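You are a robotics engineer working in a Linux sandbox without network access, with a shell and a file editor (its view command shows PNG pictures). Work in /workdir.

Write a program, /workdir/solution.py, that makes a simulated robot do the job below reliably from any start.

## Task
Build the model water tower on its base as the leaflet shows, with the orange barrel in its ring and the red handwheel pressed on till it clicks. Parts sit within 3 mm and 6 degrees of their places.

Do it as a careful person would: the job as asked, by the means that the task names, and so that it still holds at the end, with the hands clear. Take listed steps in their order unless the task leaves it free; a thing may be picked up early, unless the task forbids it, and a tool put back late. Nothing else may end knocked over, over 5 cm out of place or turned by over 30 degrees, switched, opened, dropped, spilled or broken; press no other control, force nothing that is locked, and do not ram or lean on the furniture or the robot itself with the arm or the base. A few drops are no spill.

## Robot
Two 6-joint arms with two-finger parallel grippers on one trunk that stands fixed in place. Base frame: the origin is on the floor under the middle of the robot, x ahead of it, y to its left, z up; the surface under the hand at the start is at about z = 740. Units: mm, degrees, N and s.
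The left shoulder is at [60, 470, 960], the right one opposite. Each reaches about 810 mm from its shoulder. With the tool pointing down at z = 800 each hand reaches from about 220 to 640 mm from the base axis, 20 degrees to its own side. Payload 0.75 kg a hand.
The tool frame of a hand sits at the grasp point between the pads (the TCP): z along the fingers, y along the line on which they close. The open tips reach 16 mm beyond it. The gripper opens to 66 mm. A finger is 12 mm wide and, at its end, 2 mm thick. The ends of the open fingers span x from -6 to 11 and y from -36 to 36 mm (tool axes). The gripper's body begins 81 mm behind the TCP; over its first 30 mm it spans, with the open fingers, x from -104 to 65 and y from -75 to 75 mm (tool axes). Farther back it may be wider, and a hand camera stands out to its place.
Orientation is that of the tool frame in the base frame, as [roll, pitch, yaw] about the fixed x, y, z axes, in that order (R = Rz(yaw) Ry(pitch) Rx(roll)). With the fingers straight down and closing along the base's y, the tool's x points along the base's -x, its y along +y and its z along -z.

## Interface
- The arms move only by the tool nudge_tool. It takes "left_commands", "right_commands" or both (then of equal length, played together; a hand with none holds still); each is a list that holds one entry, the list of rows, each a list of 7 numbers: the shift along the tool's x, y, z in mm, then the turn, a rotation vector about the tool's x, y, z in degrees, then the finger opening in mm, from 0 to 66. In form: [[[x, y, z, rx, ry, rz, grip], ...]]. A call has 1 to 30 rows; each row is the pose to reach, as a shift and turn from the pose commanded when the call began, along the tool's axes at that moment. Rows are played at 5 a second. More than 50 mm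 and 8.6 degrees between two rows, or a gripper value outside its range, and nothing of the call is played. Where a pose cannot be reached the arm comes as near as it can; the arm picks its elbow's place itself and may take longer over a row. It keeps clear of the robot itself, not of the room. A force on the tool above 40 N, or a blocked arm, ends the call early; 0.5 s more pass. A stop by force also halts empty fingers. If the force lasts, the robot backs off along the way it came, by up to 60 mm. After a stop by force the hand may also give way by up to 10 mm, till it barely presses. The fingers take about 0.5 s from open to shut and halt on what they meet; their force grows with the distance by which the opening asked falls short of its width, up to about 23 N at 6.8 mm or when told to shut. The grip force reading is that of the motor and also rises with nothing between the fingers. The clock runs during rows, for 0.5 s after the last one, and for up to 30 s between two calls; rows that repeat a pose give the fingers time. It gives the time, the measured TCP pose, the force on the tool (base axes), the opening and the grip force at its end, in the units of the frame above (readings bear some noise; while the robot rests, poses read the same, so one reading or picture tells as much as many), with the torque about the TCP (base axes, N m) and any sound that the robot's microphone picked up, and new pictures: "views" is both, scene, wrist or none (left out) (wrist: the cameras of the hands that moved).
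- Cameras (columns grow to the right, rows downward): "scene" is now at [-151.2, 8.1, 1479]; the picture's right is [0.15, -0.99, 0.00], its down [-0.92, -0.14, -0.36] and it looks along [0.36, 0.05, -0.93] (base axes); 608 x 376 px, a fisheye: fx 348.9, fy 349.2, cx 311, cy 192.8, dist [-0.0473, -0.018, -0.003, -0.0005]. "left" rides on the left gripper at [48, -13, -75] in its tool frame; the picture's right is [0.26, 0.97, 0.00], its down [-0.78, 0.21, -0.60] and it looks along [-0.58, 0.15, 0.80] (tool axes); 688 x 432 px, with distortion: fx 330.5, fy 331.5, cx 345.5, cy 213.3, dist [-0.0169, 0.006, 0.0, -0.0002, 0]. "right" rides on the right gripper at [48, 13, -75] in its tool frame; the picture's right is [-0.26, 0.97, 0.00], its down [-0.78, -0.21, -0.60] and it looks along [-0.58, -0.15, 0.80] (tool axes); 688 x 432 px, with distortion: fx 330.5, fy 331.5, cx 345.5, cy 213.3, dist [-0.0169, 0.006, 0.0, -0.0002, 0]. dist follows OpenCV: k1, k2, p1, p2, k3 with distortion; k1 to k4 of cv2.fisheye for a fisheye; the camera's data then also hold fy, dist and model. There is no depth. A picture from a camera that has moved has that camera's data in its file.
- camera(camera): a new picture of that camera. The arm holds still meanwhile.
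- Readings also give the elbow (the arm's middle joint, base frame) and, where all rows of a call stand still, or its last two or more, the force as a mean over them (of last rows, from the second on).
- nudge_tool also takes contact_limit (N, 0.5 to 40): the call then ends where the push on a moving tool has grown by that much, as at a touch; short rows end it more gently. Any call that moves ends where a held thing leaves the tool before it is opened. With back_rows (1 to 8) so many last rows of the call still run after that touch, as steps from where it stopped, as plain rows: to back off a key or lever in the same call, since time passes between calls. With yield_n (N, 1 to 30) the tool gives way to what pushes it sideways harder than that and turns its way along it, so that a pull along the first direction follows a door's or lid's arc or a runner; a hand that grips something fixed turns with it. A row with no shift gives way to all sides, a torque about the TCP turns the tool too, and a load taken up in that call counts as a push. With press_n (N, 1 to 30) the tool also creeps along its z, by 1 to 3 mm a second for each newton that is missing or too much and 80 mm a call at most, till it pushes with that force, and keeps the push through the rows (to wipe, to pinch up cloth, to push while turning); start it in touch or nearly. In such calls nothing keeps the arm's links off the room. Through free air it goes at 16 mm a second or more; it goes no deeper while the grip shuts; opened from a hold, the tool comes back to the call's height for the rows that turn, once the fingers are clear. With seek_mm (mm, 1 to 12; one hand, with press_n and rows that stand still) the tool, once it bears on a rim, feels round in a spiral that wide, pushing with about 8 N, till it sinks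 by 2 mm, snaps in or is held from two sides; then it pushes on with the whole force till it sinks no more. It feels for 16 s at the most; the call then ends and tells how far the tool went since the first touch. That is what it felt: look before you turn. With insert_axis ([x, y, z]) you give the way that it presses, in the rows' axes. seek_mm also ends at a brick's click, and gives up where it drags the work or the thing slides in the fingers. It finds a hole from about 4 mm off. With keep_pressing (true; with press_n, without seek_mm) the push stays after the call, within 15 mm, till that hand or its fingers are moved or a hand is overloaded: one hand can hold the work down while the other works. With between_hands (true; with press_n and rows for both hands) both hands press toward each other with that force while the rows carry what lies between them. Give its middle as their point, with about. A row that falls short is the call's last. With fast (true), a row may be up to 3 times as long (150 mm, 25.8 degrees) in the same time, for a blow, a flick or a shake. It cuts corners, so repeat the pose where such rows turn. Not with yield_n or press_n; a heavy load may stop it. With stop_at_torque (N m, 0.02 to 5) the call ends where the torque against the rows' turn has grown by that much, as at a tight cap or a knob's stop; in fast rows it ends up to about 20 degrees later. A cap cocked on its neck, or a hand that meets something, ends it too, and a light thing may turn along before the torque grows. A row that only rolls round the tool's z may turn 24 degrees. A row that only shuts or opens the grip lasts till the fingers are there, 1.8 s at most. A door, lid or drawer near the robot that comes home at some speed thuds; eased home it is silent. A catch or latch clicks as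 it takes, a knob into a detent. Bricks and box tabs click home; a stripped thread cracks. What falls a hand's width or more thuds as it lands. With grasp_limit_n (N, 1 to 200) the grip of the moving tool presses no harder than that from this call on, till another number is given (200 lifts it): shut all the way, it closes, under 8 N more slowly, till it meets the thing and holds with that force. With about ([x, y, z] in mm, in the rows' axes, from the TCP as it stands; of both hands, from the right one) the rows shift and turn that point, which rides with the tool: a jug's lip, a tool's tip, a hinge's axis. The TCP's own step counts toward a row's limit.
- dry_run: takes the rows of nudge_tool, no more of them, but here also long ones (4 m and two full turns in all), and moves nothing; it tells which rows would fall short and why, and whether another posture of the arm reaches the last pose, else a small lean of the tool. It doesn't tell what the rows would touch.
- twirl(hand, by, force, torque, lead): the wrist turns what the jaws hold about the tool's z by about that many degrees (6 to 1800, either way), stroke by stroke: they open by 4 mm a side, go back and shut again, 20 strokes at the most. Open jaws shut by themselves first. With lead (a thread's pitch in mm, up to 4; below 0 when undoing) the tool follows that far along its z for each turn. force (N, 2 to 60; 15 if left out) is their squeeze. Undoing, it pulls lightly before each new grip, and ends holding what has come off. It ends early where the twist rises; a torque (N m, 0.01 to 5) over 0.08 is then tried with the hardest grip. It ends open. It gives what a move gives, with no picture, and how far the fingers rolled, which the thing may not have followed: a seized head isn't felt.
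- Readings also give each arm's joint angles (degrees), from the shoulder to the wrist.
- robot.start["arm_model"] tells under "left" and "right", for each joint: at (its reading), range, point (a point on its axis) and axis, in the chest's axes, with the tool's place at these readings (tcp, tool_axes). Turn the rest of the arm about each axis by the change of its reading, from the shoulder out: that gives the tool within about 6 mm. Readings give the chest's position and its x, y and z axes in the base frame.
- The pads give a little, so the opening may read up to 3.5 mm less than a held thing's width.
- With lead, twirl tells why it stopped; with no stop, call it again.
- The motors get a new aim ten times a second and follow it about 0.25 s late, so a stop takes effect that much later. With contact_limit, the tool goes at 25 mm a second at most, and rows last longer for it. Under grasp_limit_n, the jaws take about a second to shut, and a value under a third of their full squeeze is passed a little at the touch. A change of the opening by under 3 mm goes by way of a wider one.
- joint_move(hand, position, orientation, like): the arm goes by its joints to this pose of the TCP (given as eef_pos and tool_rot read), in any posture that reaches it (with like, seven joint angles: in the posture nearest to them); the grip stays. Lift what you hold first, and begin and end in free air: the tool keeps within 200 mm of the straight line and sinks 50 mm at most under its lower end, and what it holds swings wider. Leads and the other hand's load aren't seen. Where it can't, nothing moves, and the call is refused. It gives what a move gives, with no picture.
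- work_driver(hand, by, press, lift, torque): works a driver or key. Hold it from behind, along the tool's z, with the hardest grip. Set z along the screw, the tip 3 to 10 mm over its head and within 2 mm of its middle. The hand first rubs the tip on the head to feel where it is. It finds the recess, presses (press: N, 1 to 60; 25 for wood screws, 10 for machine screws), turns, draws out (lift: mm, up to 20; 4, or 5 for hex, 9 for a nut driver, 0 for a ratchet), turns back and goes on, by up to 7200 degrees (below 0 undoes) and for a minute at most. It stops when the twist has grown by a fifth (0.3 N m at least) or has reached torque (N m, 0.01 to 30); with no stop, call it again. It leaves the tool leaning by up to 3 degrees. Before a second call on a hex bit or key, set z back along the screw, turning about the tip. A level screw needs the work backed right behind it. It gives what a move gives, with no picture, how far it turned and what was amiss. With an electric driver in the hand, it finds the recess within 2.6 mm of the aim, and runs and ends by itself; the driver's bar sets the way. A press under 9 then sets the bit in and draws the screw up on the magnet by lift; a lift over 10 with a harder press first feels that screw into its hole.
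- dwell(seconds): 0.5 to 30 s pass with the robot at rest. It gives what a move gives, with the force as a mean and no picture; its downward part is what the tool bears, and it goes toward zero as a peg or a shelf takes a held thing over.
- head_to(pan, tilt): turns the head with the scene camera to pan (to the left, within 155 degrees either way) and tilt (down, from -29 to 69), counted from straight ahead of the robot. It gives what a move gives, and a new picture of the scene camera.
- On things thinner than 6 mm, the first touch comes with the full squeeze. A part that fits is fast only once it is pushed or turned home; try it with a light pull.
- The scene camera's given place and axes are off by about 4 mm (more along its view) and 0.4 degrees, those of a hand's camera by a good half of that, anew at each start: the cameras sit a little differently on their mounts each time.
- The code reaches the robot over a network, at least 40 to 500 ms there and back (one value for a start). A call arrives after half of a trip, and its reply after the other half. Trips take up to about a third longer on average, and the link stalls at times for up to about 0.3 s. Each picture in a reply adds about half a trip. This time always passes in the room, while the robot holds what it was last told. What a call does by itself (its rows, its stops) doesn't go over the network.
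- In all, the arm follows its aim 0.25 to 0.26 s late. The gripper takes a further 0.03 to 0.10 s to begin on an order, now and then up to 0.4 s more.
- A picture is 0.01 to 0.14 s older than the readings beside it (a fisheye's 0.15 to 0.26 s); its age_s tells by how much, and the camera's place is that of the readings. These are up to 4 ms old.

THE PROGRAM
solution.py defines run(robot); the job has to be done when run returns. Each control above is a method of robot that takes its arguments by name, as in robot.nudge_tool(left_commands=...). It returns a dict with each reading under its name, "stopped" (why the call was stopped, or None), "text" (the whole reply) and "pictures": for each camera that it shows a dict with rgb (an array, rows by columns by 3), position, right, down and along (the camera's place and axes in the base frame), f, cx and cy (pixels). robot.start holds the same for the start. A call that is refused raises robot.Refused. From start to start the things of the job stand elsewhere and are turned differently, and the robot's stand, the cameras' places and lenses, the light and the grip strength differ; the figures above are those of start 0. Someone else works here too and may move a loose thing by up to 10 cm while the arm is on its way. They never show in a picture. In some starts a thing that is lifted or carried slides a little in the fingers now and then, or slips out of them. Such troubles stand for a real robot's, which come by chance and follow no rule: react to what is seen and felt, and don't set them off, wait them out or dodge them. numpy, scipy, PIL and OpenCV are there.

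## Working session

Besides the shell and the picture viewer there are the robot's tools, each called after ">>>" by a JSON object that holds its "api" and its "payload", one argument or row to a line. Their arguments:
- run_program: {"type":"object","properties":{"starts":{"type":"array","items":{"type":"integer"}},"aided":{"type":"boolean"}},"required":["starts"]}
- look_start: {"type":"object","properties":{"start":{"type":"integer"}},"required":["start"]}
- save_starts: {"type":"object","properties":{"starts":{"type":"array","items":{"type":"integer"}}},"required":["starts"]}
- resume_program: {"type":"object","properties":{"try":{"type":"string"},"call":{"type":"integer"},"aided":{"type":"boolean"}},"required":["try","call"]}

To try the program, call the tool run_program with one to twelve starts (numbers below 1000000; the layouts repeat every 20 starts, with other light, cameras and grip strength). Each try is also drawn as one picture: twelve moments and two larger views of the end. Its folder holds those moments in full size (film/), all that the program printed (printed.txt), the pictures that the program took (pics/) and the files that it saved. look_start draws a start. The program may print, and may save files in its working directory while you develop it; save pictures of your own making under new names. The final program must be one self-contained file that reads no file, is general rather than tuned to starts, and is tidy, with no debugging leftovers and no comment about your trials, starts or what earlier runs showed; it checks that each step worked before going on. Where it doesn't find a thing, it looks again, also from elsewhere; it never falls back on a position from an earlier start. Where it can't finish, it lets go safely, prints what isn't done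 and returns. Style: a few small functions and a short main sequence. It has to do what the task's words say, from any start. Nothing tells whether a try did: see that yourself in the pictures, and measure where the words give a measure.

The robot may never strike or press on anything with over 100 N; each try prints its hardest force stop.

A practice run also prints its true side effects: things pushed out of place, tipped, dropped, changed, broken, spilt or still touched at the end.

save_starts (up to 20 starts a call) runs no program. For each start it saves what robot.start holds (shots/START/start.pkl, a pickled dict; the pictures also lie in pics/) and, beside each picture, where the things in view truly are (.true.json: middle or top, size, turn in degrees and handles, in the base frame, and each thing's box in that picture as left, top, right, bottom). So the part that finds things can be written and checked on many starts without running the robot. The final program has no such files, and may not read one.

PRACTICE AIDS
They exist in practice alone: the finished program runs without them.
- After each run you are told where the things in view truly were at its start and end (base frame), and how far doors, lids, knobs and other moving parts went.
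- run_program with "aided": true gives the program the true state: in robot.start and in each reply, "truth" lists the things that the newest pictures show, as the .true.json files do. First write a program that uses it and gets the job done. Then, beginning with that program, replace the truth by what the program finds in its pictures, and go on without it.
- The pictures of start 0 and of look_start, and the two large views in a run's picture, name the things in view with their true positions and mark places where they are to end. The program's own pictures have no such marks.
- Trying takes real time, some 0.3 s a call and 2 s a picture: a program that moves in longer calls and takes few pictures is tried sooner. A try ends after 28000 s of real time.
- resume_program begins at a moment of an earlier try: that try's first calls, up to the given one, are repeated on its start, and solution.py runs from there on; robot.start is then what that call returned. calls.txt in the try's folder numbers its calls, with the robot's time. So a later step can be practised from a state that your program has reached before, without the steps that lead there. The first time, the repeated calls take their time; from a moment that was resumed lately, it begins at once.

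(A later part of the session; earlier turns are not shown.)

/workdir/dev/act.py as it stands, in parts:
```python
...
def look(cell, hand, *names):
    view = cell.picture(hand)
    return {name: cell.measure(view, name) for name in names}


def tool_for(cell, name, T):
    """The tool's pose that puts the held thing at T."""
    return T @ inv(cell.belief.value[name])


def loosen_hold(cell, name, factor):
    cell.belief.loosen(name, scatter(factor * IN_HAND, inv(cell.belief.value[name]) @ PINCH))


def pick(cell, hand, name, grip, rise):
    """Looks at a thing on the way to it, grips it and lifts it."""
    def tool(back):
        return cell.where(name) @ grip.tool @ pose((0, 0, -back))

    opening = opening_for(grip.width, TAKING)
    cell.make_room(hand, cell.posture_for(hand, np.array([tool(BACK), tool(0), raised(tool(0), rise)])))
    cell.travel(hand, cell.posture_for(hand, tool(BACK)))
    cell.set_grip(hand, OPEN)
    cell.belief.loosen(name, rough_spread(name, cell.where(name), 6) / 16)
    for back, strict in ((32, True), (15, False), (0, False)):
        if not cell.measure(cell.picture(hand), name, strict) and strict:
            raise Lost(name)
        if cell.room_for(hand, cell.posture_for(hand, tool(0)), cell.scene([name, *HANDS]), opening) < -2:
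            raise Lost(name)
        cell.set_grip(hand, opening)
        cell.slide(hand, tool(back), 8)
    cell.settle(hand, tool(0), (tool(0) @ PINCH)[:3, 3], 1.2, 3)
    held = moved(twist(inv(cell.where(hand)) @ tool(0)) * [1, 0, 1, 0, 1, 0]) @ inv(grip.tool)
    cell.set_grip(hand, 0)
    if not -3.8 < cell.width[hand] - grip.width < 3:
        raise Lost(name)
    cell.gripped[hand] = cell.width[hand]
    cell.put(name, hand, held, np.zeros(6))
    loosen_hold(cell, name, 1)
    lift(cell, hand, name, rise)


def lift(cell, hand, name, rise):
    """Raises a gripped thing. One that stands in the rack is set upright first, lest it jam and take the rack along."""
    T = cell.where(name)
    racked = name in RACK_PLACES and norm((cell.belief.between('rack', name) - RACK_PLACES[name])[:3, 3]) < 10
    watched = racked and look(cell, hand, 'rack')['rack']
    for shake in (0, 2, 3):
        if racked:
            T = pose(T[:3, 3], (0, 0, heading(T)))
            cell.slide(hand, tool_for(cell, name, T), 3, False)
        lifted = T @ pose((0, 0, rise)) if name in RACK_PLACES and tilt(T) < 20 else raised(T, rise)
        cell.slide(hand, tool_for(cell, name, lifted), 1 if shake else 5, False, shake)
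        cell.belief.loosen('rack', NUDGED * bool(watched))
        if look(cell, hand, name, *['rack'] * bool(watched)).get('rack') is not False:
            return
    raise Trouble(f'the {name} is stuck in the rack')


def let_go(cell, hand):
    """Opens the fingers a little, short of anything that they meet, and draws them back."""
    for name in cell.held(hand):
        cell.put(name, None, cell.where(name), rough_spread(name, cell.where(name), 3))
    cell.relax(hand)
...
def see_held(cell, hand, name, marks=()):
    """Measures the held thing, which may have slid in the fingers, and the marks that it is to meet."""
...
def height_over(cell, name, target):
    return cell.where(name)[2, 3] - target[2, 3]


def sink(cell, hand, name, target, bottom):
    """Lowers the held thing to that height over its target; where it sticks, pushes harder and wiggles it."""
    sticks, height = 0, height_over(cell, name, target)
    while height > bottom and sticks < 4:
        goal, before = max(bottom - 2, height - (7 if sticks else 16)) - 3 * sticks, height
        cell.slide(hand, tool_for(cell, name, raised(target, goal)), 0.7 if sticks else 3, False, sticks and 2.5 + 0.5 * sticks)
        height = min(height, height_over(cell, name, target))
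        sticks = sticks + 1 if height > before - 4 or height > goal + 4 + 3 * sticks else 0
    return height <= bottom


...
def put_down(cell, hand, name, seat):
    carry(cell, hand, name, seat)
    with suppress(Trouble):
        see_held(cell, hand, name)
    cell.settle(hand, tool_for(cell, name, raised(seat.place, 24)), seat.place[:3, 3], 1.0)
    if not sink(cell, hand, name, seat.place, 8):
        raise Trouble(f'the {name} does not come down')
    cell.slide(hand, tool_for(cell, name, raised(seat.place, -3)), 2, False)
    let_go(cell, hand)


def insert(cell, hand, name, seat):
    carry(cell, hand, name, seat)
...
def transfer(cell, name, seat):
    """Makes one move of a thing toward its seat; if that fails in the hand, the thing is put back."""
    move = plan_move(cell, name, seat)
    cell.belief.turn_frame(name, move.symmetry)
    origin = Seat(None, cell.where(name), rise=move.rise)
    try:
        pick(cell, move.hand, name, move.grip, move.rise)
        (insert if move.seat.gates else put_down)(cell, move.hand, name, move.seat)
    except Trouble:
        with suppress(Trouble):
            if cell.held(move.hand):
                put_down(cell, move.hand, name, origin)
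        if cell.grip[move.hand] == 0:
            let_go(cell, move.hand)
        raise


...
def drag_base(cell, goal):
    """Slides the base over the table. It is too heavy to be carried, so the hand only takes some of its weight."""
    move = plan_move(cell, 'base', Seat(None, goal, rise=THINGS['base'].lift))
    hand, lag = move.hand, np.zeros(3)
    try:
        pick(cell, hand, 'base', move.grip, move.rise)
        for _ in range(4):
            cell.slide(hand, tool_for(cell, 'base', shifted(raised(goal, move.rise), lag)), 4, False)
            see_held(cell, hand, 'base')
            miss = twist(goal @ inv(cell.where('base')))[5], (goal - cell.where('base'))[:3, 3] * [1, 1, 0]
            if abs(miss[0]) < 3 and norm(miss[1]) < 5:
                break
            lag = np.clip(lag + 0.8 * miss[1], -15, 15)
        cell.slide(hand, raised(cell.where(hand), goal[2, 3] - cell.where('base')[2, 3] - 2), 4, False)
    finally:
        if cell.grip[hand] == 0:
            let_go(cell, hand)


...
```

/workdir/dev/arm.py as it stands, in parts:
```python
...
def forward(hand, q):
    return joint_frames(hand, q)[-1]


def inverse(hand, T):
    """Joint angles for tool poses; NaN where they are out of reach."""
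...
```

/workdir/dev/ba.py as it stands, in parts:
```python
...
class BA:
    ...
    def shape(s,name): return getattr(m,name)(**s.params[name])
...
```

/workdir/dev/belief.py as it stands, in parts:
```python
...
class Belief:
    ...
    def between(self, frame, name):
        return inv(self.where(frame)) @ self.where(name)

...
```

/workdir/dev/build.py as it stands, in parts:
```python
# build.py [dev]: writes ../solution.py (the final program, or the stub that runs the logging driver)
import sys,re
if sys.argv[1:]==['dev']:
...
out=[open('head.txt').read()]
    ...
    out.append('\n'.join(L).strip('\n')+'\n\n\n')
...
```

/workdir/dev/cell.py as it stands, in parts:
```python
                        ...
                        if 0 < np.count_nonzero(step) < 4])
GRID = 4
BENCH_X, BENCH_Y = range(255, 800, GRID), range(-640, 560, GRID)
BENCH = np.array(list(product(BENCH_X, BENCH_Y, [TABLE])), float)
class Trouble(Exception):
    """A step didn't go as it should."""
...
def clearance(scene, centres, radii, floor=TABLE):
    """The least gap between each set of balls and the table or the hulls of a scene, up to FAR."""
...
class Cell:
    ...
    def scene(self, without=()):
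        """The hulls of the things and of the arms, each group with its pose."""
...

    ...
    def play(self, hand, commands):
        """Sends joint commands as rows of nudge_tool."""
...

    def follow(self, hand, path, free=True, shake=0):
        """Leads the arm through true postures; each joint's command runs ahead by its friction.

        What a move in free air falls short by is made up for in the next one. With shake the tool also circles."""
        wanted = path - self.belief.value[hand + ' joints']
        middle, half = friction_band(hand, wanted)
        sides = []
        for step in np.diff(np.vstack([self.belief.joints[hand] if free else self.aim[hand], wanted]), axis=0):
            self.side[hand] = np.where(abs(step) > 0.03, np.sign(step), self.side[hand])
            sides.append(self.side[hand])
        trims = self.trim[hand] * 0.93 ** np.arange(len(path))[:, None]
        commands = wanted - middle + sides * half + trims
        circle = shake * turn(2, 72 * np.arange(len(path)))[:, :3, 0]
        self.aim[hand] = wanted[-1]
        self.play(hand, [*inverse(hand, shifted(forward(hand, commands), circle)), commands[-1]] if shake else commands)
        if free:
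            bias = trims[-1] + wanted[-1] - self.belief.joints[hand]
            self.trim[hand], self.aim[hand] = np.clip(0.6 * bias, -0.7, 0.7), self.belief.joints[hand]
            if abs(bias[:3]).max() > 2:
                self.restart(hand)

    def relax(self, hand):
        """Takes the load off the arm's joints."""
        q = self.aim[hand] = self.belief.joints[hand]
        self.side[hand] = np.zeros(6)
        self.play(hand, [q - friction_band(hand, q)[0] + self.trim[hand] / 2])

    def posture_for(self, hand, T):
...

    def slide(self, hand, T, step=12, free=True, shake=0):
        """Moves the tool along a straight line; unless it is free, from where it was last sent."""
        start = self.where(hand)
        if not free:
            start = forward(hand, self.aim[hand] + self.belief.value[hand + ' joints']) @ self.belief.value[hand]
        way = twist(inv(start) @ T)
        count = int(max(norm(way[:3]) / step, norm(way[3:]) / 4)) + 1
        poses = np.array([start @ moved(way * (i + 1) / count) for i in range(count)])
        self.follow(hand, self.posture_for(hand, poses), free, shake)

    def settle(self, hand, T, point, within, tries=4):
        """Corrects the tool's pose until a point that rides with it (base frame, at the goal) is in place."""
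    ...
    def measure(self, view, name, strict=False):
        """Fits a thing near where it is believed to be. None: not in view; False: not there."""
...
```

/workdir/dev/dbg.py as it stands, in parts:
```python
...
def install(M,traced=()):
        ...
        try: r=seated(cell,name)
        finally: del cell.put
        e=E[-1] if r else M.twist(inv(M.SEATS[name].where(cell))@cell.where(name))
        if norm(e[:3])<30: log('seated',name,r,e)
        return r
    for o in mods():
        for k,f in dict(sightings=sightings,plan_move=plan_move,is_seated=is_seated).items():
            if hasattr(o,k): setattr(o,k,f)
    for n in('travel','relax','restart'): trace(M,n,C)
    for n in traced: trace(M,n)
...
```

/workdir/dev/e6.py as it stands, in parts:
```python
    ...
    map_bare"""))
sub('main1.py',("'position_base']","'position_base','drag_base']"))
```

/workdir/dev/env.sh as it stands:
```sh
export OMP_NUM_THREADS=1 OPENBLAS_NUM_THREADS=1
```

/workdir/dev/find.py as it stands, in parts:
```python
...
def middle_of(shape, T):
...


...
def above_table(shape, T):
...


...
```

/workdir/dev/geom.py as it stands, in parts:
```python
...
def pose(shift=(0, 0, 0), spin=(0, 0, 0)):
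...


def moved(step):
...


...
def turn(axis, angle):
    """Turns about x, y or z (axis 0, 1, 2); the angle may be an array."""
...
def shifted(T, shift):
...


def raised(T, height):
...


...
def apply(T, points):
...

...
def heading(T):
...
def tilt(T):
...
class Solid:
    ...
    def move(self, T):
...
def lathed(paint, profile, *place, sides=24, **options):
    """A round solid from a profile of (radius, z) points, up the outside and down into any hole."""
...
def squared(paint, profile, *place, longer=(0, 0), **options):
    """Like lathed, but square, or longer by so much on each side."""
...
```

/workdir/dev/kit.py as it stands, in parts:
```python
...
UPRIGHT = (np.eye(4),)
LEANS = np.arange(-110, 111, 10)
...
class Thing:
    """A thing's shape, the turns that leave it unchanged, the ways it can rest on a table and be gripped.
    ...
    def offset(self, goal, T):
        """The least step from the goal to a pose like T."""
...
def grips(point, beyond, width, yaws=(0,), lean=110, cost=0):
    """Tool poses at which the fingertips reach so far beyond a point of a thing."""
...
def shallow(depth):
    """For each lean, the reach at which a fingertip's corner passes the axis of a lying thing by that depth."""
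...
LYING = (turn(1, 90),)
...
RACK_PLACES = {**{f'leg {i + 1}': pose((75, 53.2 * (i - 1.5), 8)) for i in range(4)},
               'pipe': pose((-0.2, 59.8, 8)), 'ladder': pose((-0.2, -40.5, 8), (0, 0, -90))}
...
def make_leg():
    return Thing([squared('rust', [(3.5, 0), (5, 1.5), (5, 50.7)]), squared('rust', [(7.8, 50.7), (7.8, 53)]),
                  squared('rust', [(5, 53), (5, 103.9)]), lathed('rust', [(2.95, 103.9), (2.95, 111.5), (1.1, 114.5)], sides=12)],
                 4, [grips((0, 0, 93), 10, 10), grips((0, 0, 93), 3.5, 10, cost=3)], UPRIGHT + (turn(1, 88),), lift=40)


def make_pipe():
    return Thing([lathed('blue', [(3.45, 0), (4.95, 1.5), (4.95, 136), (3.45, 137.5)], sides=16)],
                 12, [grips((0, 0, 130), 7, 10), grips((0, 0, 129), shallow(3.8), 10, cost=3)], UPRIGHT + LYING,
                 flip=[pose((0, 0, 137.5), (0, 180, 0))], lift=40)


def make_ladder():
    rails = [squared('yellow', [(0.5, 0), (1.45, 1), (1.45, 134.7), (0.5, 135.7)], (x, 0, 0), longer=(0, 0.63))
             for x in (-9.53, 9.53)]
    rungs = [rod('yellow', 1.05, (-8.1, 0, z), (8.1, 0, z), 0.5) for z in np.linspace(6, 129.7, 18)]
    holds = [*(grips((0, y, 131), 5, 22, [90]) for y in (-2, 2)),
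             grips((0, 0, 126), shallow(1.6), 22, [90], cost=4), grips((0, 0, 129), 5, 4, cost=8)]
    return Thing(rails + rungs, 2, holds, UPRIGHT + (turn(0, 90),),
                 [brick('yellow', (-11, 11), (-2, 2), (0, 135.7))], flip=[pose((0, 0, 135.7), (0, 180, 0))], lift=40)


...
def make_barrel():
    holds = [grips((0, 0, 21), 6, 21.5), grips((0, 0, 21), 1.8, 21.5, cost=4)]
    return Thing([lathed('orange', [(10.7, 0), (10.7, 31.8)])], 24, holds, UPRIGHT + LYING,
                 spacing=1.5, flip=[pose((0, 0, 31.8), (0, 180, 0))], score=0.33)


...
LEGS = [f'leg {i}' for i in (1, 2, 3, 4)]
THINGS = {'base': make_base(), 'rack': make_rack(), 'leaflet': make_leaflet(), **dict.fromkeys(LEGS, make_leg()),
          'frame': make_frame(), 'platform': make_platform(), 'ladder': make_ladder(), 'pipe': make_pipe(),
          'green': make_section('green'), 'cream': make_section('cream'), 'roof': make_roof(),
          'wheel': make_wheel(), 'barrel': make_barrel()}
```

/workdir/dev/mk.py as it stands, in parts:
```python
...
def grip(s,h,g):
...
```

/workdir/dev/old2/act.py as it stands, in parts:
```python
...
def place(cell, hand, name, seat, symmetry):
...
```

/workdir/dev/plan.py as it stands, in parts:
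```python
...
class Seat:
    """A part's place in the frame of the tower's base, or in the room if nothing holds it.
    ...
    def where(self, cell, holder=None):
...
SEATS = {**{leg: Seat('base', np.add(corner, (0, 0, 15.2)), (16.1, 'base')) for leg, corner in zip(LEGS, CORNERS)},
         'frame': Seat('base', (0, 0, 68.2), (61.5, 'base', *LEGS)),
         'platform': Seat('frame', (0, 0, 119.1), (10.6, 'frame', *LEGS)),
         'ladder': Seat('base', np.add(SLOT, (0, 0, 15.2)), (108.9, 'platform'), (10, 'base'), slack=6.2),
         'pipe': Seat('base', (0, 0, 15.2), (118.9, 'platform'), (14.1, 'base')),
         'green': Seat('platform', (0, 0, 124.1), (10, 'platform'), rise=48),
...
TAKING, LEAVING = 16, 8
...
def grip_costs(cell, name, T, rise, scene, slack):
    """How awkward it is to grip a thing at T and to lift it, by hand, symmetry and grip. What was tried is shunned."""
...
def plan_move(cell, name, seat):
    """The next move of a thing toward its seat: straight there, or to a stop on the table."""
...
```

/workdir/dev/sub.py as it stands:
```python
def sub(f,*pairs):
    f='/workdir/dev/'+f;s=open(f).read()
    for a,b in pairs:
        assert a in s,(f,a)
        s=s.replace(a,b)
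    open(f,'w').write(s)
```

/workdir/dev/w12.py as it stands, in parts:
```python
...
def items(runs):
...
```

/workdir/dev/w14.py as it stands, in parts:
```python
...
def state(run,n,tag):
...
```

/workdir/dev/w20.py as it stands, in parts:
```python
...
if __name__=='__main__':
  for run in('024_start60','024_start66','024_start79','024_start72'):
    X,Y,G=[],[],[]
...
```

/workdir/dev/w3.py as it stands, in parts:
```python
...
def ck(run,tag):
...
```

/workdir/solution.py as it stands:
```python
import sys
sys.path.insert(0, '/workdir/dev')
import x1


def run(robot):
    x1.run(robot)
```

```bash
cd /workdir/dev; . ./env.sh; cat > sk.py <<'E'
# per part: strokes in sink (miss z)
import sys,re,glob,collections,numpy as np
R=collections.defaultdict(list)
for run in sys.argv[1:]:
  for f in sorted(glob.glob(f'/workdir/runs/{run}_start*/log.txt')):
    cur=None
    for l in open(f):
        m=re.search(r'#\d+ +sink \w+ (.*?) ([\d.]+)$',l.rstrip())
        if m: cur=[];R[(m[1][:3],m[2])].append(cur);continue
        m=re.search(r'slide \w+ by \[(.*?)\] miss \[(.*?)\].*F\[(.*?)\]',l)
        if m and cur is not None and len(l.split('slide')[0].split('#')[1].lstrip('0123456789'))>=7: cur.append((float(m[2].split()[2]),float(m[3].split()[2])))
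        elif 'wiggle' in l and cur is not None: pass
        else: cur=None
for k,v in sorted(R.items()):
    v=[x for x in v if x];n=len(v)
    if not n: continue
    worst=np.array([max(a for a,_ in x) for x in v]);last=np.array([x[-1][0] for x in v])
    print(k,n,'stuck>3.8:',(worst>3.8).sum(),'>6:',(worst>6).sum(),'strokes',np.mean([len(x) for x in v]).round(1),'last miss pct',np.percentile(last,[10,50,90]).round(1),'maxF',max(max(b for _,b in x) for x in v))
E
python sk.py 023 024
```

```text
('bar', '2') 14 stuck>3.8: 2 >6: 2 strokes 1.4 last miss pct [-0.5  0.2  3.1] maxF 8.8
('cre', '2') 18 stuck>3.8: 0 >6: 0 strokes 1.8 last miss pct [0.6 1.4 3.1] maxF 7.4
('fra', '2') 20 stuck>3.8: 3 >6: 0 strokes 5.0 last miss pct [0.3 1.6 3. ] maxF 6.9
('fra', '55.5') 20 stuck>3.8: 1 >6: 0 strokes 1.4 last miss pct [-2.6  0.6  1.6] maxF 3.2
('gre', '2') 11 stuck>3.8: 0 >6: 0 strokes 1.4 last miss pct [1.1 1.8 3.4] maxF 8.1
('gre', '4') 18 stuck>3.8: 3 >6: 2 strokes 1.6 last miss pct [-0.2  1.2  1.7] maxF 9.3
('lad', '102.9') 19 stuck>3.8: 3 >6: 2 strokes 1.7 last miss pct [-0.3  1.1  5.3] maxF 3.3
('lad', '19') 19 stuck>3.8: 7 >6: 1 strokes 7.5 last miss pct [-2.9 -1.6  1.6] maxF 3.6
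('lad', '2') 11 stuck>3.8: 0 >6: 0 strokes 1.4 last miss pct [0.3 1.7 2.8] maxF 7.2
('lad', '4') 23 stuck>3.8: 9 >6: 6 strokes 2.6 last miss pct [ 0.3  1.8 12.2] maxF 13.9
('leg', '10.1') 109 stuck>3.8: 90 >6: 73 strokes 3.1 last miss pct [-2.5  0.6 13.9] maxF 17.0
('leg', '2') 43 stuck>3.8: 2 >6: 0 strokes 1.6 last miss pct [0.8 2.  3.1] maxF 8.6
('pip', '112.9') 23 stuck>3.8: 4 >6: 3 strokes 1.9 last miss pct [-0.1  1.4  5.9] maxF 3.7
('pip', '2') 3 stuck>3.8: 0 >6: 0 strokes 1.7 last miss pct [1.4 1.5 2.9] maxF 4.5
('pip', '23.1') 23 stuck>3.8: 9 >6: 1 strokes 7.9 last miss pct [-3.8  0.5  1.9] maxF 3.4
('pip', '8.1') 26 stuck>3.8: 22 >6: 14 strokes 2.7 last miss pct [-2.7 -0.4 13.4] maxF 11.3
('pla', '2') 14 stuck>3.8: 0 >6: 0 strokes 1.5 last miss pct [1. 2. 3.] maxF 7.4
('pla', '4.6') 20 stuck>3.8: 1 >6: 1 strokes 1.8 last miss pct [-0.3  1.   1.9] maxF 3.7
('roo', '2') 18 stuck>3.8: 3 >6: 1 strokes 1.7 last miss pct [0.7 1.4 4.2] maxF 6.4
('whe', '5') 19 stuck>3.8: 10 >6: 5 strokes 1.9 last miss pct [0.6 2.1 9.7] maxF 13.2
```

```bash
cd /workdir/dev; . ./env.sh; mkdir -p old7; cp geom.py arm.py belief.py kit.py vis.py cell.py find.py plan.py act.py old7/; cat > e12.py <<'E'
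from sub import sub
sub('cell.py',
('''    def follow(self, hand, path, free=True, shake=0):''','''    def follow(self, hand, path, free=True):'''),
('''made up for in the next one. With shake the tool also circles."""''','''made up for in the next one."""'''),
('''        commands = wanted - middle + sides * half + trims
        circle = shake * turn(2, 72 * np.arange(len(path)))[:, :3, 0]
        self.aim[hand] = wanted[-1]
        self.play(hand, [*inverse(hand, shifted(forward(hand, commands), circle)), commands[-1]] if shake else commands)
''','''        self.aim[hand] = wanted[-1]
        self.play(hand, wanted - middle + sides * half + trims)
'''),
('''    def relax(self, hand):''','''    def wiggle(self, hand, size):
        """Leads the tool round in small circles by the waist and the elbow, which give less than the shoulder does."""
        self.play(hand, self.command[hand] + size * WIGGLE)

    def relax(self, hand):'''),
('''    def slide(self, hand, T, step=12, free=True, shake=0):''','''    def slide(self, hand, T, step=12, free=True):'''),
('''self.posture_for(hand, poses), free, shake)''','''self.posture_for(hand, poses), free)'''),
('''GRID = 4
''','''WIGGLE = np.array([(0.45 * np.sin(a), 0, 0.6 + 0.7 * np.cos(a), 0, 0, 0) for a in np.radians(range(0, 1000, 60))])
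GRID = 4
'''))
sub('act.py',
('''def pick(cell, hand, name, grip, rise):
    """Looks at a thing on the way to it, grips it and lifts it."""''','''def grasp(cell, hand, name, grip, rise):
    """Looks at a thing on the way to it and grips it."""'''),
('''    loosen_hold(cell, name, 1)
    lift(cell, hand, name, rise)


def lift(cell, hand, name, rise):
    """Raises a gripped thing. One that stands in the rack is set upright first, lest it jam and take the rack along."""
    T = cell.where(name)
    racked = name in RACK_PLACES and norm((cell.belief.between('rack', name) - RACK_PLACES[name])[:3, 3]) < 10
    watched = racked and look(cell, hand, 'rack')['rack']
    for shake in (0, 2, 3):
        if racked:
            T = pose(T[:3, 3], (0, 0, heading(T)))
            cell.slide(hand, tool_for(cell, name, T), 3, False)
        lifted = T @ pose((0, 0, rise)) if name in RACK_PLACES and tilt(T) < 20 else raised(T, rise)
        cell.slide(hand, tool_for(cell, name, lifted), 1 if shake else 5, False, shake)
''','''    loosen_hold(cell, name, 1)


def origin_of(cell, name, rise):
    """The seat to which a thing that has just been gripped can be brought back."""
    T = cell.belief.between('rack', name)
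    if name in RACK_PLACES and tilt(T) < 20 and norm((T - RACK_PLACES[name])[:3, 3]) < 10:
        return Seat('rack', T @ moved(THINGS[name].offset(T, RACK_PLACES[name])), rise=rise)
    return Seat(None, cell.where(name), rise=rise)


def lift(cell, hand, name, origin):
    """Raises a gripped thing. One that stands in the rack is set upright first, lest it jam and take the rack along."""
    T, racked = cell.where(name), origin.holder == 'rack'
    watched = racked and look(cell, hand, 'rack')['rack']
    for wiggle in (0, 0.7, 1.2):
        if racked:
            T = pose(T[:3, 3], (0, 0, heading(T)))
            cell.slide(hand, tool_for(cell, name, T), 3, False)
        for height in (6, 12, 18) if wiggle else ():
            cell.slide(hand, tool_for(cell, name, raised(T, height)), 2, False)
            cell.wiggle(hand, wiggle)
        lifted = T @ pose((0, 0, origin.rise)) if name in RACK_PLACES and tilt(T) < 20 else raised(T, origin.rise)
        cell.slide(hand, tool_for(cell, name, lifted), 5, False)
'''),
('''where it sticks, pushes harder and wiggles it."""''','''where it sticks, wiggles it and pushes harder."""'''),
('''        goal, before = max(bottom - 2, height - (7 if sticks else 16)) - 3 * sticks, height
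        cell.slide(hand, tool_for(cell, name, raised(target, goal)), 0.7 if sticks else 3, False, sticks and 2.5 + 0.5 * sticks)
        height = min(height, height_over(cell, name, target))
        sticks = sticks + 1 if height > before - 4 or height > goal + 4 + 3 * sticks else 0
''','''        goal, before = max(bottom - 2, height - (6 if sticks else 16)) - 2 * sticks, height
        cell.slide(hand, tool_for(cell, name, raised(target, goal)), 3, False)
        if height_over(cell, name, target) > max(bottom, goal + 4.5):
            cell.wiggle(hand, 1 + 0.2 * sticks)
        height = min(height, height_over(cell, name, target))
        sticks = sticks + 1 if height > before - 4 else 0
'''),
('''    with suppress(Trouble):
        see_held(cell, hand, name)
    cell.settle(hand, tool_for(cell, name, raised(seat.place, 24)), seat.place[:3, 3], 1.0)
    if not sink(cell, hand, name, seat.place, 8):
        raise Trouble(f'the {name} does not come down')
    cell.slide(hand, tool_for(cell, name, raised(seat.place, -3)), 2, False)
''','''    with suppress(Trouble):
        see_held(cell, hand, name)
    if seat.holder:
        look(cell, hand, seat.holder)
    target = seat.where(cell)
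    cell.settle(hand, tool_for(cell, name, raised(target, 24)), target[:3, 3], 1.0)
    if not sink(cell, hand, name, target, 8):
        raise Trouble(f'the {name} does not come down')
    cell.slide(hand, tool_for(cell, name, raised(target, -3)), 2, False)
'''),
('''    origin = Seat(None, cell.where(name), rise=move.rise)
    try:
        pick(cell, move.hand, name, move.grip, move.rise)
''','''    try:
        grasp(cell, move.hand, name, move.grip, move.rise)
        origin = origin_of(cell, name, move.rise)
        lift(cell, move.hand, name, origin)
'''),
('''        pick(cell, hand, 'base', move.grip, move.rise)
''','''        grasp(cell, hand, 'base', move.grip, move.rise)
        lift(cell, hand, 'base', origin_of(cell, 'base', move.rise))
'''))
sub('main1.py',("'pick',","'grasp',"))
sub('dbg.py',("for n in('travel','relax','restart')","for n in('travel','relax','restart','wiggle')"))
E
python e12.py; grep -n "pick" *.py | grep -v pickle | grep -v "^e[0-9]\|solution_v1" | cut -c1-150; cat w3.py rp.py ov.py mk.py
```

```text
act.py:4:# ---------------------------------------------------------------- picking up and putting down
ba.py:10:    """pics: dict key->(entry); inst: dict key->[model, T, T0, spread]; obs: (pickey, instkey)"""
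mk.py:15:        k=m.picking;H[k]=(h,inv(T)@P[k]);s.g[h]=m.w-1
mk.py:37:p=act.pick
mk.py:38:def pick(c,h,name,g,*a): m.w,m.picking=g.width,name;return p(c,h,name,g,*a)
mk.py:39:act.pick=pick;act.map_bare_table=plan.map_bare_table=map_bare
from rp import *
import t2,json,time
def ck(run,tag):
    d=pickle.load(open(glob.glob(f'/workdir/runs/{run}/ck_*_{tag}.pkl')[0],'rb'));c=Cell(mock0.Mock(0));c.__dict__.update(d['state']);return c
if __name__=='__main__':
    c=ck('020_start5','platform');name='ladder';sc=c.scene([name,*HANDS])
    a=grip_costs(c,name,c.where(name),30,sc,TAKING).min(1);b=grip_costs(c,name,SEATS[name].where(c),SEATS[name].rise,sc,LEAVING).min(1)
    G=THINGS[name].grips
    for h in(0,1):
        print('take',HANDS[h],[(G[i].width,LEANS[i%23],round(a[h,i],1)) for i in range(len(G)) if np.isfinite(a[h,i])])
        print('seat',HANDS[h],[(G[i].width,LEANS[i%23],round(b[h,i],1)) for i in range(len(G)) if np.isfinite(b[h,i])])
    st=stops_for(c,name,sc);print(len(st),[ (s.place[:2,3].round().tolist(),round(heading(s.place))) for s in st][:30])
    cv2.imwrite('v/a.png',cv2.resize(np.clip(c.bare*4,0,255).astype(np.uint8)[::-1,::-1],None,fx=3,fy=3))
# replay helpers: c,v=at(run,n)
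import sys,pickle,glob
from act import *
import mock0,find
np.set_printoptions(precision=2,suppress=True,linewidth=220)
def at(run,n):
    f=glob.glob(f'/workdir/runs/{run}/ov/{n:03d}_*.pkl')[0];P=pickle.load(open(f,'rb'));cam=f.split('_')[-1][:-4]
    c=Cell(mock0.Mock(0));c.belief,c.known,c.width=P['belief'],[k for k in P['known'] if k!='board'],P['width']
    if 'white' in P: c.whites[cam]=P['white']
    return c,c.view(cam,dict(P['pic'],rgb=cv2.imdecode(P['pic']['rgb'],1)))
# usage: ov.py rundir cols size tag... : overlays (yellow: fit, magenta: rejected fit, with 'p' suffix also the prior in cyan; 'f' suffix full frame)
import sys,pickle,glob,os
sys.path.insert(0,'/workdir/dev')
from tools import loadpic,sheet
from cell import *
run=f'/workdir/runs/{sys.argv[1]}';cols,size=int(sys.argv[2]),int(sys.argv[3]);ims=[]
for tag in sys.argv[4:]:
    opt=tag.lstrip('0123456789');n=int(tag[:len(tag)-len(opt)]);f=glob.glob(f'{run}/ov/{n:03d}_*.pkl')[0];cam=f.split('_')[-1][:-4]
    P=pickle.load(open(f,'rb'));v=View(dict(P['pic'],rgb=cv2.imdecode(P['pic']['rgb'],1)))
    items=pickle.load(open(f[:-3]+'fit','rb')) if os.path.exists(f[:-3]+'fit') else [];pts=[]
    for name,prior,T,r in items:
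        s=THINGS[name].shape
        for TT,col in [(T,(255,255,0) if r else (255,0,255))]+[(prior,(0,255,255))]*('p' in opt):
            i=visible(v,s,TT,(),900)
            if len(i) and 'n' not in opt: pts.append((v.project(apply(TT,s.points[i])),col))
            elif len(i): pts.append((v.project(apply(TT,s.points[i])),None))
    A=np.vstack([p for p,_ in (pts[-1:] if 'l' in opt else pts)]) if pts and 'f' not in opt else np.array([[0,0],v.size-1.])
    box=np.r_[np.maximum(A.min(0)-20,0),np.minimum(A.max(0)+20,v.size)].astype(int);z=size/max(box[2:]-box[:2])
    im=cv2.resize(v.rgb[box[1]:box[3],box[0]:box[2],::-1],None,fx=z,fy=z,interpolation=cv2.INTER_CUBIC)
    im=np.clip(255*(im/255.)**.75,0,255).astype(np.uint8)
    for p,col in pts:
        for x,y in ((p-box[:2]+.5)*z-.5).round().astype(int):
            if col and 0<=x<im.shape[1] and 0<=y<im.shape[0]: im[y:y+1+(z>1.5),x:x+1+(z>1.5)]=col
    if cam!='scene': im=im[::-1,::-1].copy()
    cv2.putText(im,f'{n} {cam}',(4,16),0,.55,(0,255,255),2);ims.append(im)
sheet(ims,cols)
# dry run on the kinematic mock, with perfect sight: mk.py N
import sys,os,time,json
sys.path.insert(0,'/workdir/dev');n=int(sys.argv[1]);os.makedirs(f'/tmp/mk{n}',exist_ok=True);os.chdir(f'/tmp/mk{n}')
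import cell,find,plan,act,main1,mock0,dbg,t2
from act import *
P=t2.layout(n);P.setdefault('wheel',pose((450,400,740)));P.setdefault('barrel',pose((450,440,740)));P['leaflet']=pose((770,0,740),(0,0,-89))
for k,T in dict(platform=(600,-380),frame=(580,-220),green=(360,-245),cream=(476,-506),roof=(364,-386)).items(): P.setdefault(k,pose((*T,745)))
if 'rack' not in P: P['rack']=pose((455,240,740));P.update({k:P['rack']@T for k,T in RACK_PLACES.items()})
bd=[t for cam in('scene','left','right') for t in json.load(open(f'/workdir/shots/{n}/pics/000_{cam}.true.json'))['things'] if t['name']=='tank board']
m=mock0.Mock(n);H={}
def true(name): return forward(H[name][0],m.q[H[name][0]])@H[name][1] if name in H else P[name]
def grip(s,h,g):
    T=forward(h,s.q[h]);mine=[k for k in H if H[k][0]==h]
    if g==0 and not mine:
        k=m.picking;H[k]=(h,inv(T)@P[k]);s.g[h]=m.w-1
    elif g>0:
        for k in mine:
            W=true(k);W=(W@THINGS[k].symmetries)[(W@THINGS[k].symmetries)[:,2,2].round(2).argmax()];del H[k];P[k]=raised(W,3 if k!='wheel' else 0) if W[2,3]>745 or k in RACK_PLACES else raised(W,740-W[2,3])
            if k in SEATS and norm((W-P['base']@SEATS[k].place)[:2,3])<3: P[k]=raised(W,(P['base']@SEATS[k].place)[2,3]-W[2,3])
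        s.g[h]=g
    if 'wheel' in H and true('wheel')[2,3]<769 and norm((true('wheel')-P['base']@SEATS['wheel'].place)[:2,3])<3: dbg.S['cell'].clicked=True
mock0.Mock.grip=grip
def nearest(name,T): 
    c=true(name)@THINGS[name].symmetries;return c[norm(twist(inv(T)@c),axis=1).argmin()]
def eye_of(c,v): return c.where(v.eye) if v.eye=='scene eye' else forward(v.eye[:-4],m.q[v.eye[:-4]])@MOUNT[v.eye[:-4]]
def measure(c,v,name,strict=False):
    prior=c.belief.between(v.eye,name);k=len(visible(v,THINGS[name].shape,prior,c.screens(v.eye,[name])));T=inv(eye_of(c,v))@nearest(name,c.where(name));dbg.S['fit']=(T,0,.6,k)
    if k<30: return None
    c.belief.update(v.eye,name,T,np.eye(6)*30);return True
Cell.measure=measure;Cell.measure_mount=lambda *a:None
def sightings(c,v,name,*a,**k): return [Sighting(.5,true(name),rough_spread(name,true(name),5),inv(eye_of(c,v))@true(name),np.eye(6))]
def map_bare(c):
    overview(c)
    sc=[(THINGS[k].hulls,P[k]) for k in P if k!='base']+[([brick('wood',(-140,140),(-125,125),(-8,8)).hull],pose(b['centre'],(0,0,b['yaw']))) for b in bd[:1]]
    pts=(BENCH+[0,0,5])[:,None];bare=np.min([h.gap(apply(inv(T),pts[:,0])) for hs,T in sc for h in hs],0)>1
    c.bare=GRID*cv2.distanceTransform(np.pad((bare&(BENCH[:,0]>240)).reshape(len(BENCH_X),-1).astype(np.uint8),1),cv2.DIST_L2,3)[1:-1,1:-1]
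p=act.pick
def pick(c,h,name,g,*a): m.w,m.picking=g.width,name;return p(c,h,name,g,*a)
act.pick=pick;act.map_bare_table=plan.map_bare_table=map_bare
for o in(find,plan,act): o.sightings=sightings
class Light(View):
    def __init__(s,p,eye):
        s.rgb,s.eye=p['rgb'][:8,:8],eye;s.focal=np.array([p['f'],p['fy']]);s.centre=np.array([p['cx'],p['cy']]);s.dist,s.fisheye=p['dist'],p['model']=='fisheye';s.size=np.array(p['rgb'].shape[1::-1]);s.white=0
    def balance(s,p): pass
cell.View=Light
main1.run(m);L=open('log.txt').read().splitlines()
print(n,'sim',round(m.t),'calls',m.calls,'pics',m.npics,*[w[3][:3]+w[-1][:0]+('~' if 'STOP' in w else '')+':'+[x for x in w if x in HANDS][0][0]+w[w.index('lean')+1] for w in map(str.split,L) if w[2]=='plan'])
```

```bash
cd /workdir/dev; . ./env.sh; sed -i 's/act\.pick/act.grasp/g' mk.py; tail -25 ../runs/025_start98/log.txt | cut -c1-200; ls ../runs/025_start98/ck*; python ov.py 025_start98 2 420 528f 528
```

```text
1220.5 #524   find leg 3
1220.5 #524    confirm leg 3
1220.5 #524     travel left
1227.8 #526     sight 526_left leg 3 0.59[0.79, 0.75, 1.0]@[602, 240, 765] 0.59[0.8, 0.73, 1.0]@[604, 239, 764] 0.55[0.76, 0.73, 1.0]@[604, 239, 763] 2.2s
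1227.8 #526     travel left
1234.7 #528     sight 528_left leg 3 0.51[0.61, 0.83, 1.0]@[604, 239, 765] 0.48[0.58, 0.83, 1.0]@[604, 239, 765] 0.47[0.56, 0.83, 1.0]@[604, 239, 765] 1.8s
1234.7 #528     see 528_left leg 3 True m0.55 n253 d[-0.2 -0.6 -0.8 -0.4 -1.5  1.1] sd[1.3 0.6 1.2 0.2 0.7 1. ] 
1234.7 #528     -> True
1234.7 #528    -> True
1234.7 #528   travel left
1241.6 #530   position_base
1241.6 #530   !! Trouble the leg 3 could not be fitted
1243.0 #531  TRUTH leg 1 [-0.97 -0.1  -0.95] 0
1243.0 #531  TRUTH leg 2 [-0.93  0.48 -0.95] 0
1243.0 #531  TRUTH leg 3 [-71.39  14.87  -0.95] 0
1243.0 #531  TRUTH leg 4 [-71.36  15.45  -0.95] 0
1243.0 #531  TRUTH frame [  90.34 -198.83  -52.6 ] 9
1243.0 #531  TRUTH platform [ 197.69 -383.47 -107.52] 12
1243.0 #531  TRUTH ladder [ 93.5  285.4   -7.55] 5
1243.0 #531  TRUTH pipe [ 88.34 328.17  -7.45] 0
1243.0 #531  TRUTH green [ -73.66 -166.83 -119.1 ] 11
1243.0 #531  TRUTH cream [ -21.66 -302.83 -152.1 ] 0
1243.0 #531  TRUTH roof [ -34.66 -416.83 -187.9 ] 0
1243.0 #531  TRUTH wheel [-24.61 200.86 -26.  ] 41
1243.0 #531  TRUTH barrel [ 85.   380.02  -6.6 ] 0
../runs/025_start98/ck_086_survey.pkl
../runs/025_start98/ck_112_base.pkl
../runs/025_start98/ck_266_leg1.pkl
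../runs/025_start98/ck_351_leg2.pkl
```

View /workdir/dev/v/a.png

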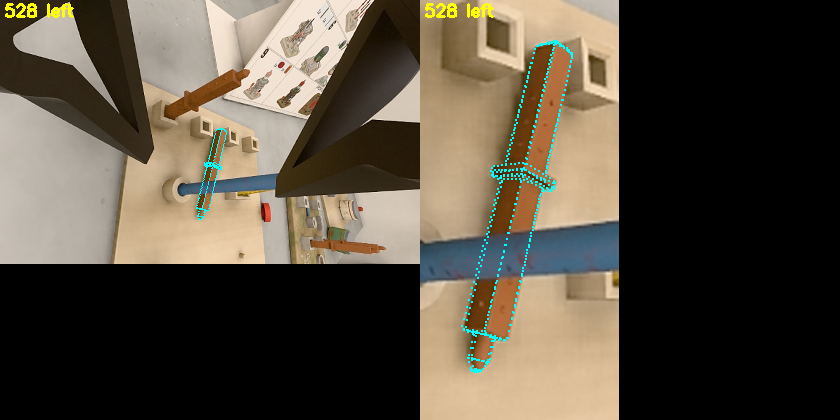

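```bash
cd /workdir/dev; . ./env.sh; cat > w21.py <<'E'
from w14 import *
import kit
def grid(c,name,T,slack,rise=40):
    sc=c.scene([name,*HANDS]);a=grip_costs(c,name,T,rise,sc,slack).min(1);G=THINGS[name].grips
    return [[(round(G[i].tool[2,3]),round(180-tilt(G[i].tool)),round(a[h,i],1)) for i in np.argsort(a[h])[:6] if np.isfinite(a[h,i])] for h in(0,1)]
for run,n,tag,name in(('025_start98',528,'leg2','leg 3'),('025_start89',495,'base',None)):
    c,v=state(run,n,tag)
    name=name or [k for k in LEGS if tilt(c.where(k))>30][0]
    c.measure(v,name);print(name,c.where(name)[:3,3],tilt(c.where(name)))
    print('here',grid(c,name,above_table(THINGS[name].shape,c.where(name)),TAKING))
    print('seat',grid(c,name,SEATS[name].where(c),LEAVING))
    plan.map_bare_table=lambda c:None
    try: m=plan_move(c,name,SEATS[name]);print(m.hand,m.grip.tool[:3,3],m.seat.place[:3,3])
    except Trouble as e: print(e)
E
python w21.py
```

```text
leg 3 [602.3 239.6 765.5] 94.61007122314363
here [[], []]
seat [[(96, 40, np.float64(0.9)), (94, 50, np.float64(1.2)), (99, 50, np.float64(1.3)), (93, 60, np.float64(1.6)), (99, 60, np.float64(1.7)), (97, 30, np.float64(2.0))], [(98, 10, np.float64(0.2)), (99, 10, np.float64(0.2)), (100, 20, np.float64(0.3)), (98, 20, np.float64(0.3)), (97, 30, np.float64(0.4)), (100, 30, np.float64(0.4))]]
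there is no way to grip the leg 3
leg 4 [556.3 327.8 776.6] 102.73391268050953
here [[], []]
seat [[(96, 40, np.float64(1.1)), (94, 50, np.float64(1.2)), (93, 60, np.float64(1.6)), (101, 40, np.float64(2.3)), (99, 50, np.float64(2.7)), (105, 40, np.float64(2.9))], [(97, 30, np.float64(0.5)), (100, 40, np.float64(0.6)), (96, 40, np.float64(0.6)), (100, 30, np.float64(0.7)), (99, 50, np.float64(0.8)), (94, 50, np.float64(0.8))]]
there is no way to grip the leg 4
```

```bash
cd /workdir/dev; . ./env.sh; cat > w22.py <<'E'
# feasibility of lying long parts
from w14 import *
import kit,sys,collections
plan.map_bare_table=lambda c:None
rng=np.random.default_rng(0);R=collections.defaultdict(list)
for run in ['024_start60','024_start62','024_start63','024_start66','024_start72','025_start80','025_start84','025_start85']:
  for name,tag in(('leg 2','leg1'),('ladder','platform'),('pipe','ladder')):
    c=ck(run,tag);th=THINGS[name];sc=c.scene([name,*HANDS]);a,b=c.where(name)[:3,3],SEATS[name].where(c)[:3,3];k=0
    for _ in range(400):
        p=a+(b-a)*rng.uniform(0,1)+rng.normal(0,60,3);p[2]=740
        T=turn(2,rng.uniform(0,360))@th.rests[-1];T=shifted(T,p-middle_of(th.shape,T)*[1,1,0])
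        for z in(0,8,15):
            pts=apply(raised(T,z),th.shape.patches)
            if clearance(sc,pts,0,floor=0)>-.5: break
        else: continue
        if pts[:,0].min()<260: continue
        c.put(name,None,raised(T,z),np.ones(6));c.tried=[];t=time.process_time()
        try: m=plan_move(c,name,SEATS[name]);r='D' if m.seat is SEATS[name] else 's'
        except Trouble: r='-'
        R[name,z].append(r);k+=1
        if k==3: break
for k,v in sorted(R.items()): print(k,''.join(v))
print(time.process_time())
E
timeout 550 python w22.py
```

```text
('ladder', 0) D
('ladder', 8) DsDDssssD
('ladder', 15) DDsDD-D-DDsssD
('leg 2', 0) D-ss--
('leg 2', 8) DDs--s
('leg 2', 15) s--D---DsD-s
('pipe', 0) sDD-s
('pipe', 8) DsDDDsDDD
('pipe', 15) sDDDDDDDD-
490.469266209
```

```bash
cd /workdir/dev; . ./env.sh; cat > e13.py <<'E'
from sub import sub
sub('kit.py',
('''    return Thing([squared('rust', [(3.5, 0)''','''    holds = [grips((0, 0, 93), 10, 10), grips((0, 0, 93), 3.5, 10, cost=3), grips((0, 0, 90), shallow(3.8), 10, cost=5),
             grips((0, 0, 68), shallow(3.8), 10, cost=7), grips((0, 0, 25), np.where(abs(LEANS) > 70, 3, -9), 10, cost=9)]
    return Thing([squared('rust', [(3.5, 0)'''),
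('''4, [grips((0, 0, 93), 10, 10), grips((0, 0, 93), 3.5, 10, cost=3)], UPRIGHT''','''4, holds, UPRIGHT'''),
('''    return Thing([lathed('blue', [(3.45, 0), (4.95, 1.5), (4.95, 136), (3.45, 137.5)], sides=16)],
                 12, [grips((0, 0, 130), 7, 10), grips((0, 0, 129), shallow(3.8), 10, cost=3)], UPRIGHT + LYING,
                 flip=[pose((0, 0, 137.5), (0, 180, 0))], lift=40)''',
'''    holds = [grips((0, 0, 130), 7, 10), grips((0, 0, 129), shallow(3.8), 10, cost=3), grips((0, 0, 85), shallow(3.8), 10, cost=9)]
    return Thing([lathed('blue', [(3.45, 0), (4.95, 1.5), (4.95, 136), (3.45, 137.5)], sides=16)], 12, holds, UPRIGHT + LYING,
                 flip=[pose((0, 0, 137.5), (0, 180, 0))], lift=40)'''),
('''grips((0, 0, 129), 5, 4, cost=8)]''','''grips((0, 0, 129), 5, 4, cost=8),
             grips((0, 0, 85), shallow(1.6), 22, [90], cost=9)]'''))
E
grep -c "grips((0, 0, 68)" kit.py || python e13.py; python -c "
from act import *
print({k:len(v.grips) for k,v in THINGS.items()})"; (timeout 570 python w22.py > /tmp/w22.txt 2>&1 &) ; timeout 400 python w21.py | grep -v "^seat"; timeout 300 python mk.py 9 | tail -3
```

```text
0
{'base': 264, 'rack': 0, 'leaflet': 0, 'leg 1': 94, 'leg 2': 94, 'leg 3': 94, 'leg 4': 94, 'frame': 22, 'platform': 264, 'ladder': 101, 'pipe': 63, 'green': 17, 'cream': 17, 'roof': 13, 'wheel': 15, 'barrel': 46}
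leg 3 [602.3 239.6 765.5] 94.61007122314363
here [[(20, 100, np.float64(7.6))], []]
left [-12.2   0.   19.6] [417.  116.8 746. ]
leg 4 [556.3 327.8 776.6] 102.73391268050953
here [[(18, 110, np.float64(5.7))], []]
left [-11.1   0.   17.5] [339.  -22.3 746. ]
TRUTH ['leg 1 [ 76.8 169.4  -7. ] t0', 'leg 2 [  8.3 147.2  -7. ] t0', 'leg 3 [ 54.5 237.9  -7. ] t0', 'leg 4 [-14.  215.6  -7. ] t0', 'frame [ -17.6 -199.5  -52.6] t6', 'platform [  67.6 -348.5 -102.5] t0', 'ladder [ 23.  260.6  -7.6] t3', 'pipe [-20.6 341.5  -7.5] t0', 'green [-129.6 -276.5 -116.1] t0', 'cream [-169.6 -469.5 -160.1] t0', 'roof [ -67.6 -461.5 -195.9] t0', 'wheel [-184.9  113.   -30. ] t0', 'barrel [ 61.5 212.   -6.6] t0']
done 14 cpu 65
9 sim 834 calls 385 pics 200 bas:r30 leg:l10 leg:l20 leg:l20 leg:l40 fra:r20 pla:r30 lad:l30 pip:l30 gre:r30 cre:r30 roo:r30 whe:r30 bar:l30
```

```bash
cd /workdir/dev; . ./env.sh; sleep 200; cat /tmp/w22.txt; pgrep -f w22.py; python build.py dev; cat ../solution.py
```

```text
11323
11327
import sys
sys.path.insert(0, '/workdir/dev')
import main1


def run(robot):
    main1.run(robot)
```

```bash
sleep 215; cat /tmp/w22.txt; pgrep -f w22.py
```

```text
11323
11327
```

```bash
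pkill -f w22.py; sleep 1; pgrep -f w22.py; echo ok
```

```text
ok
```

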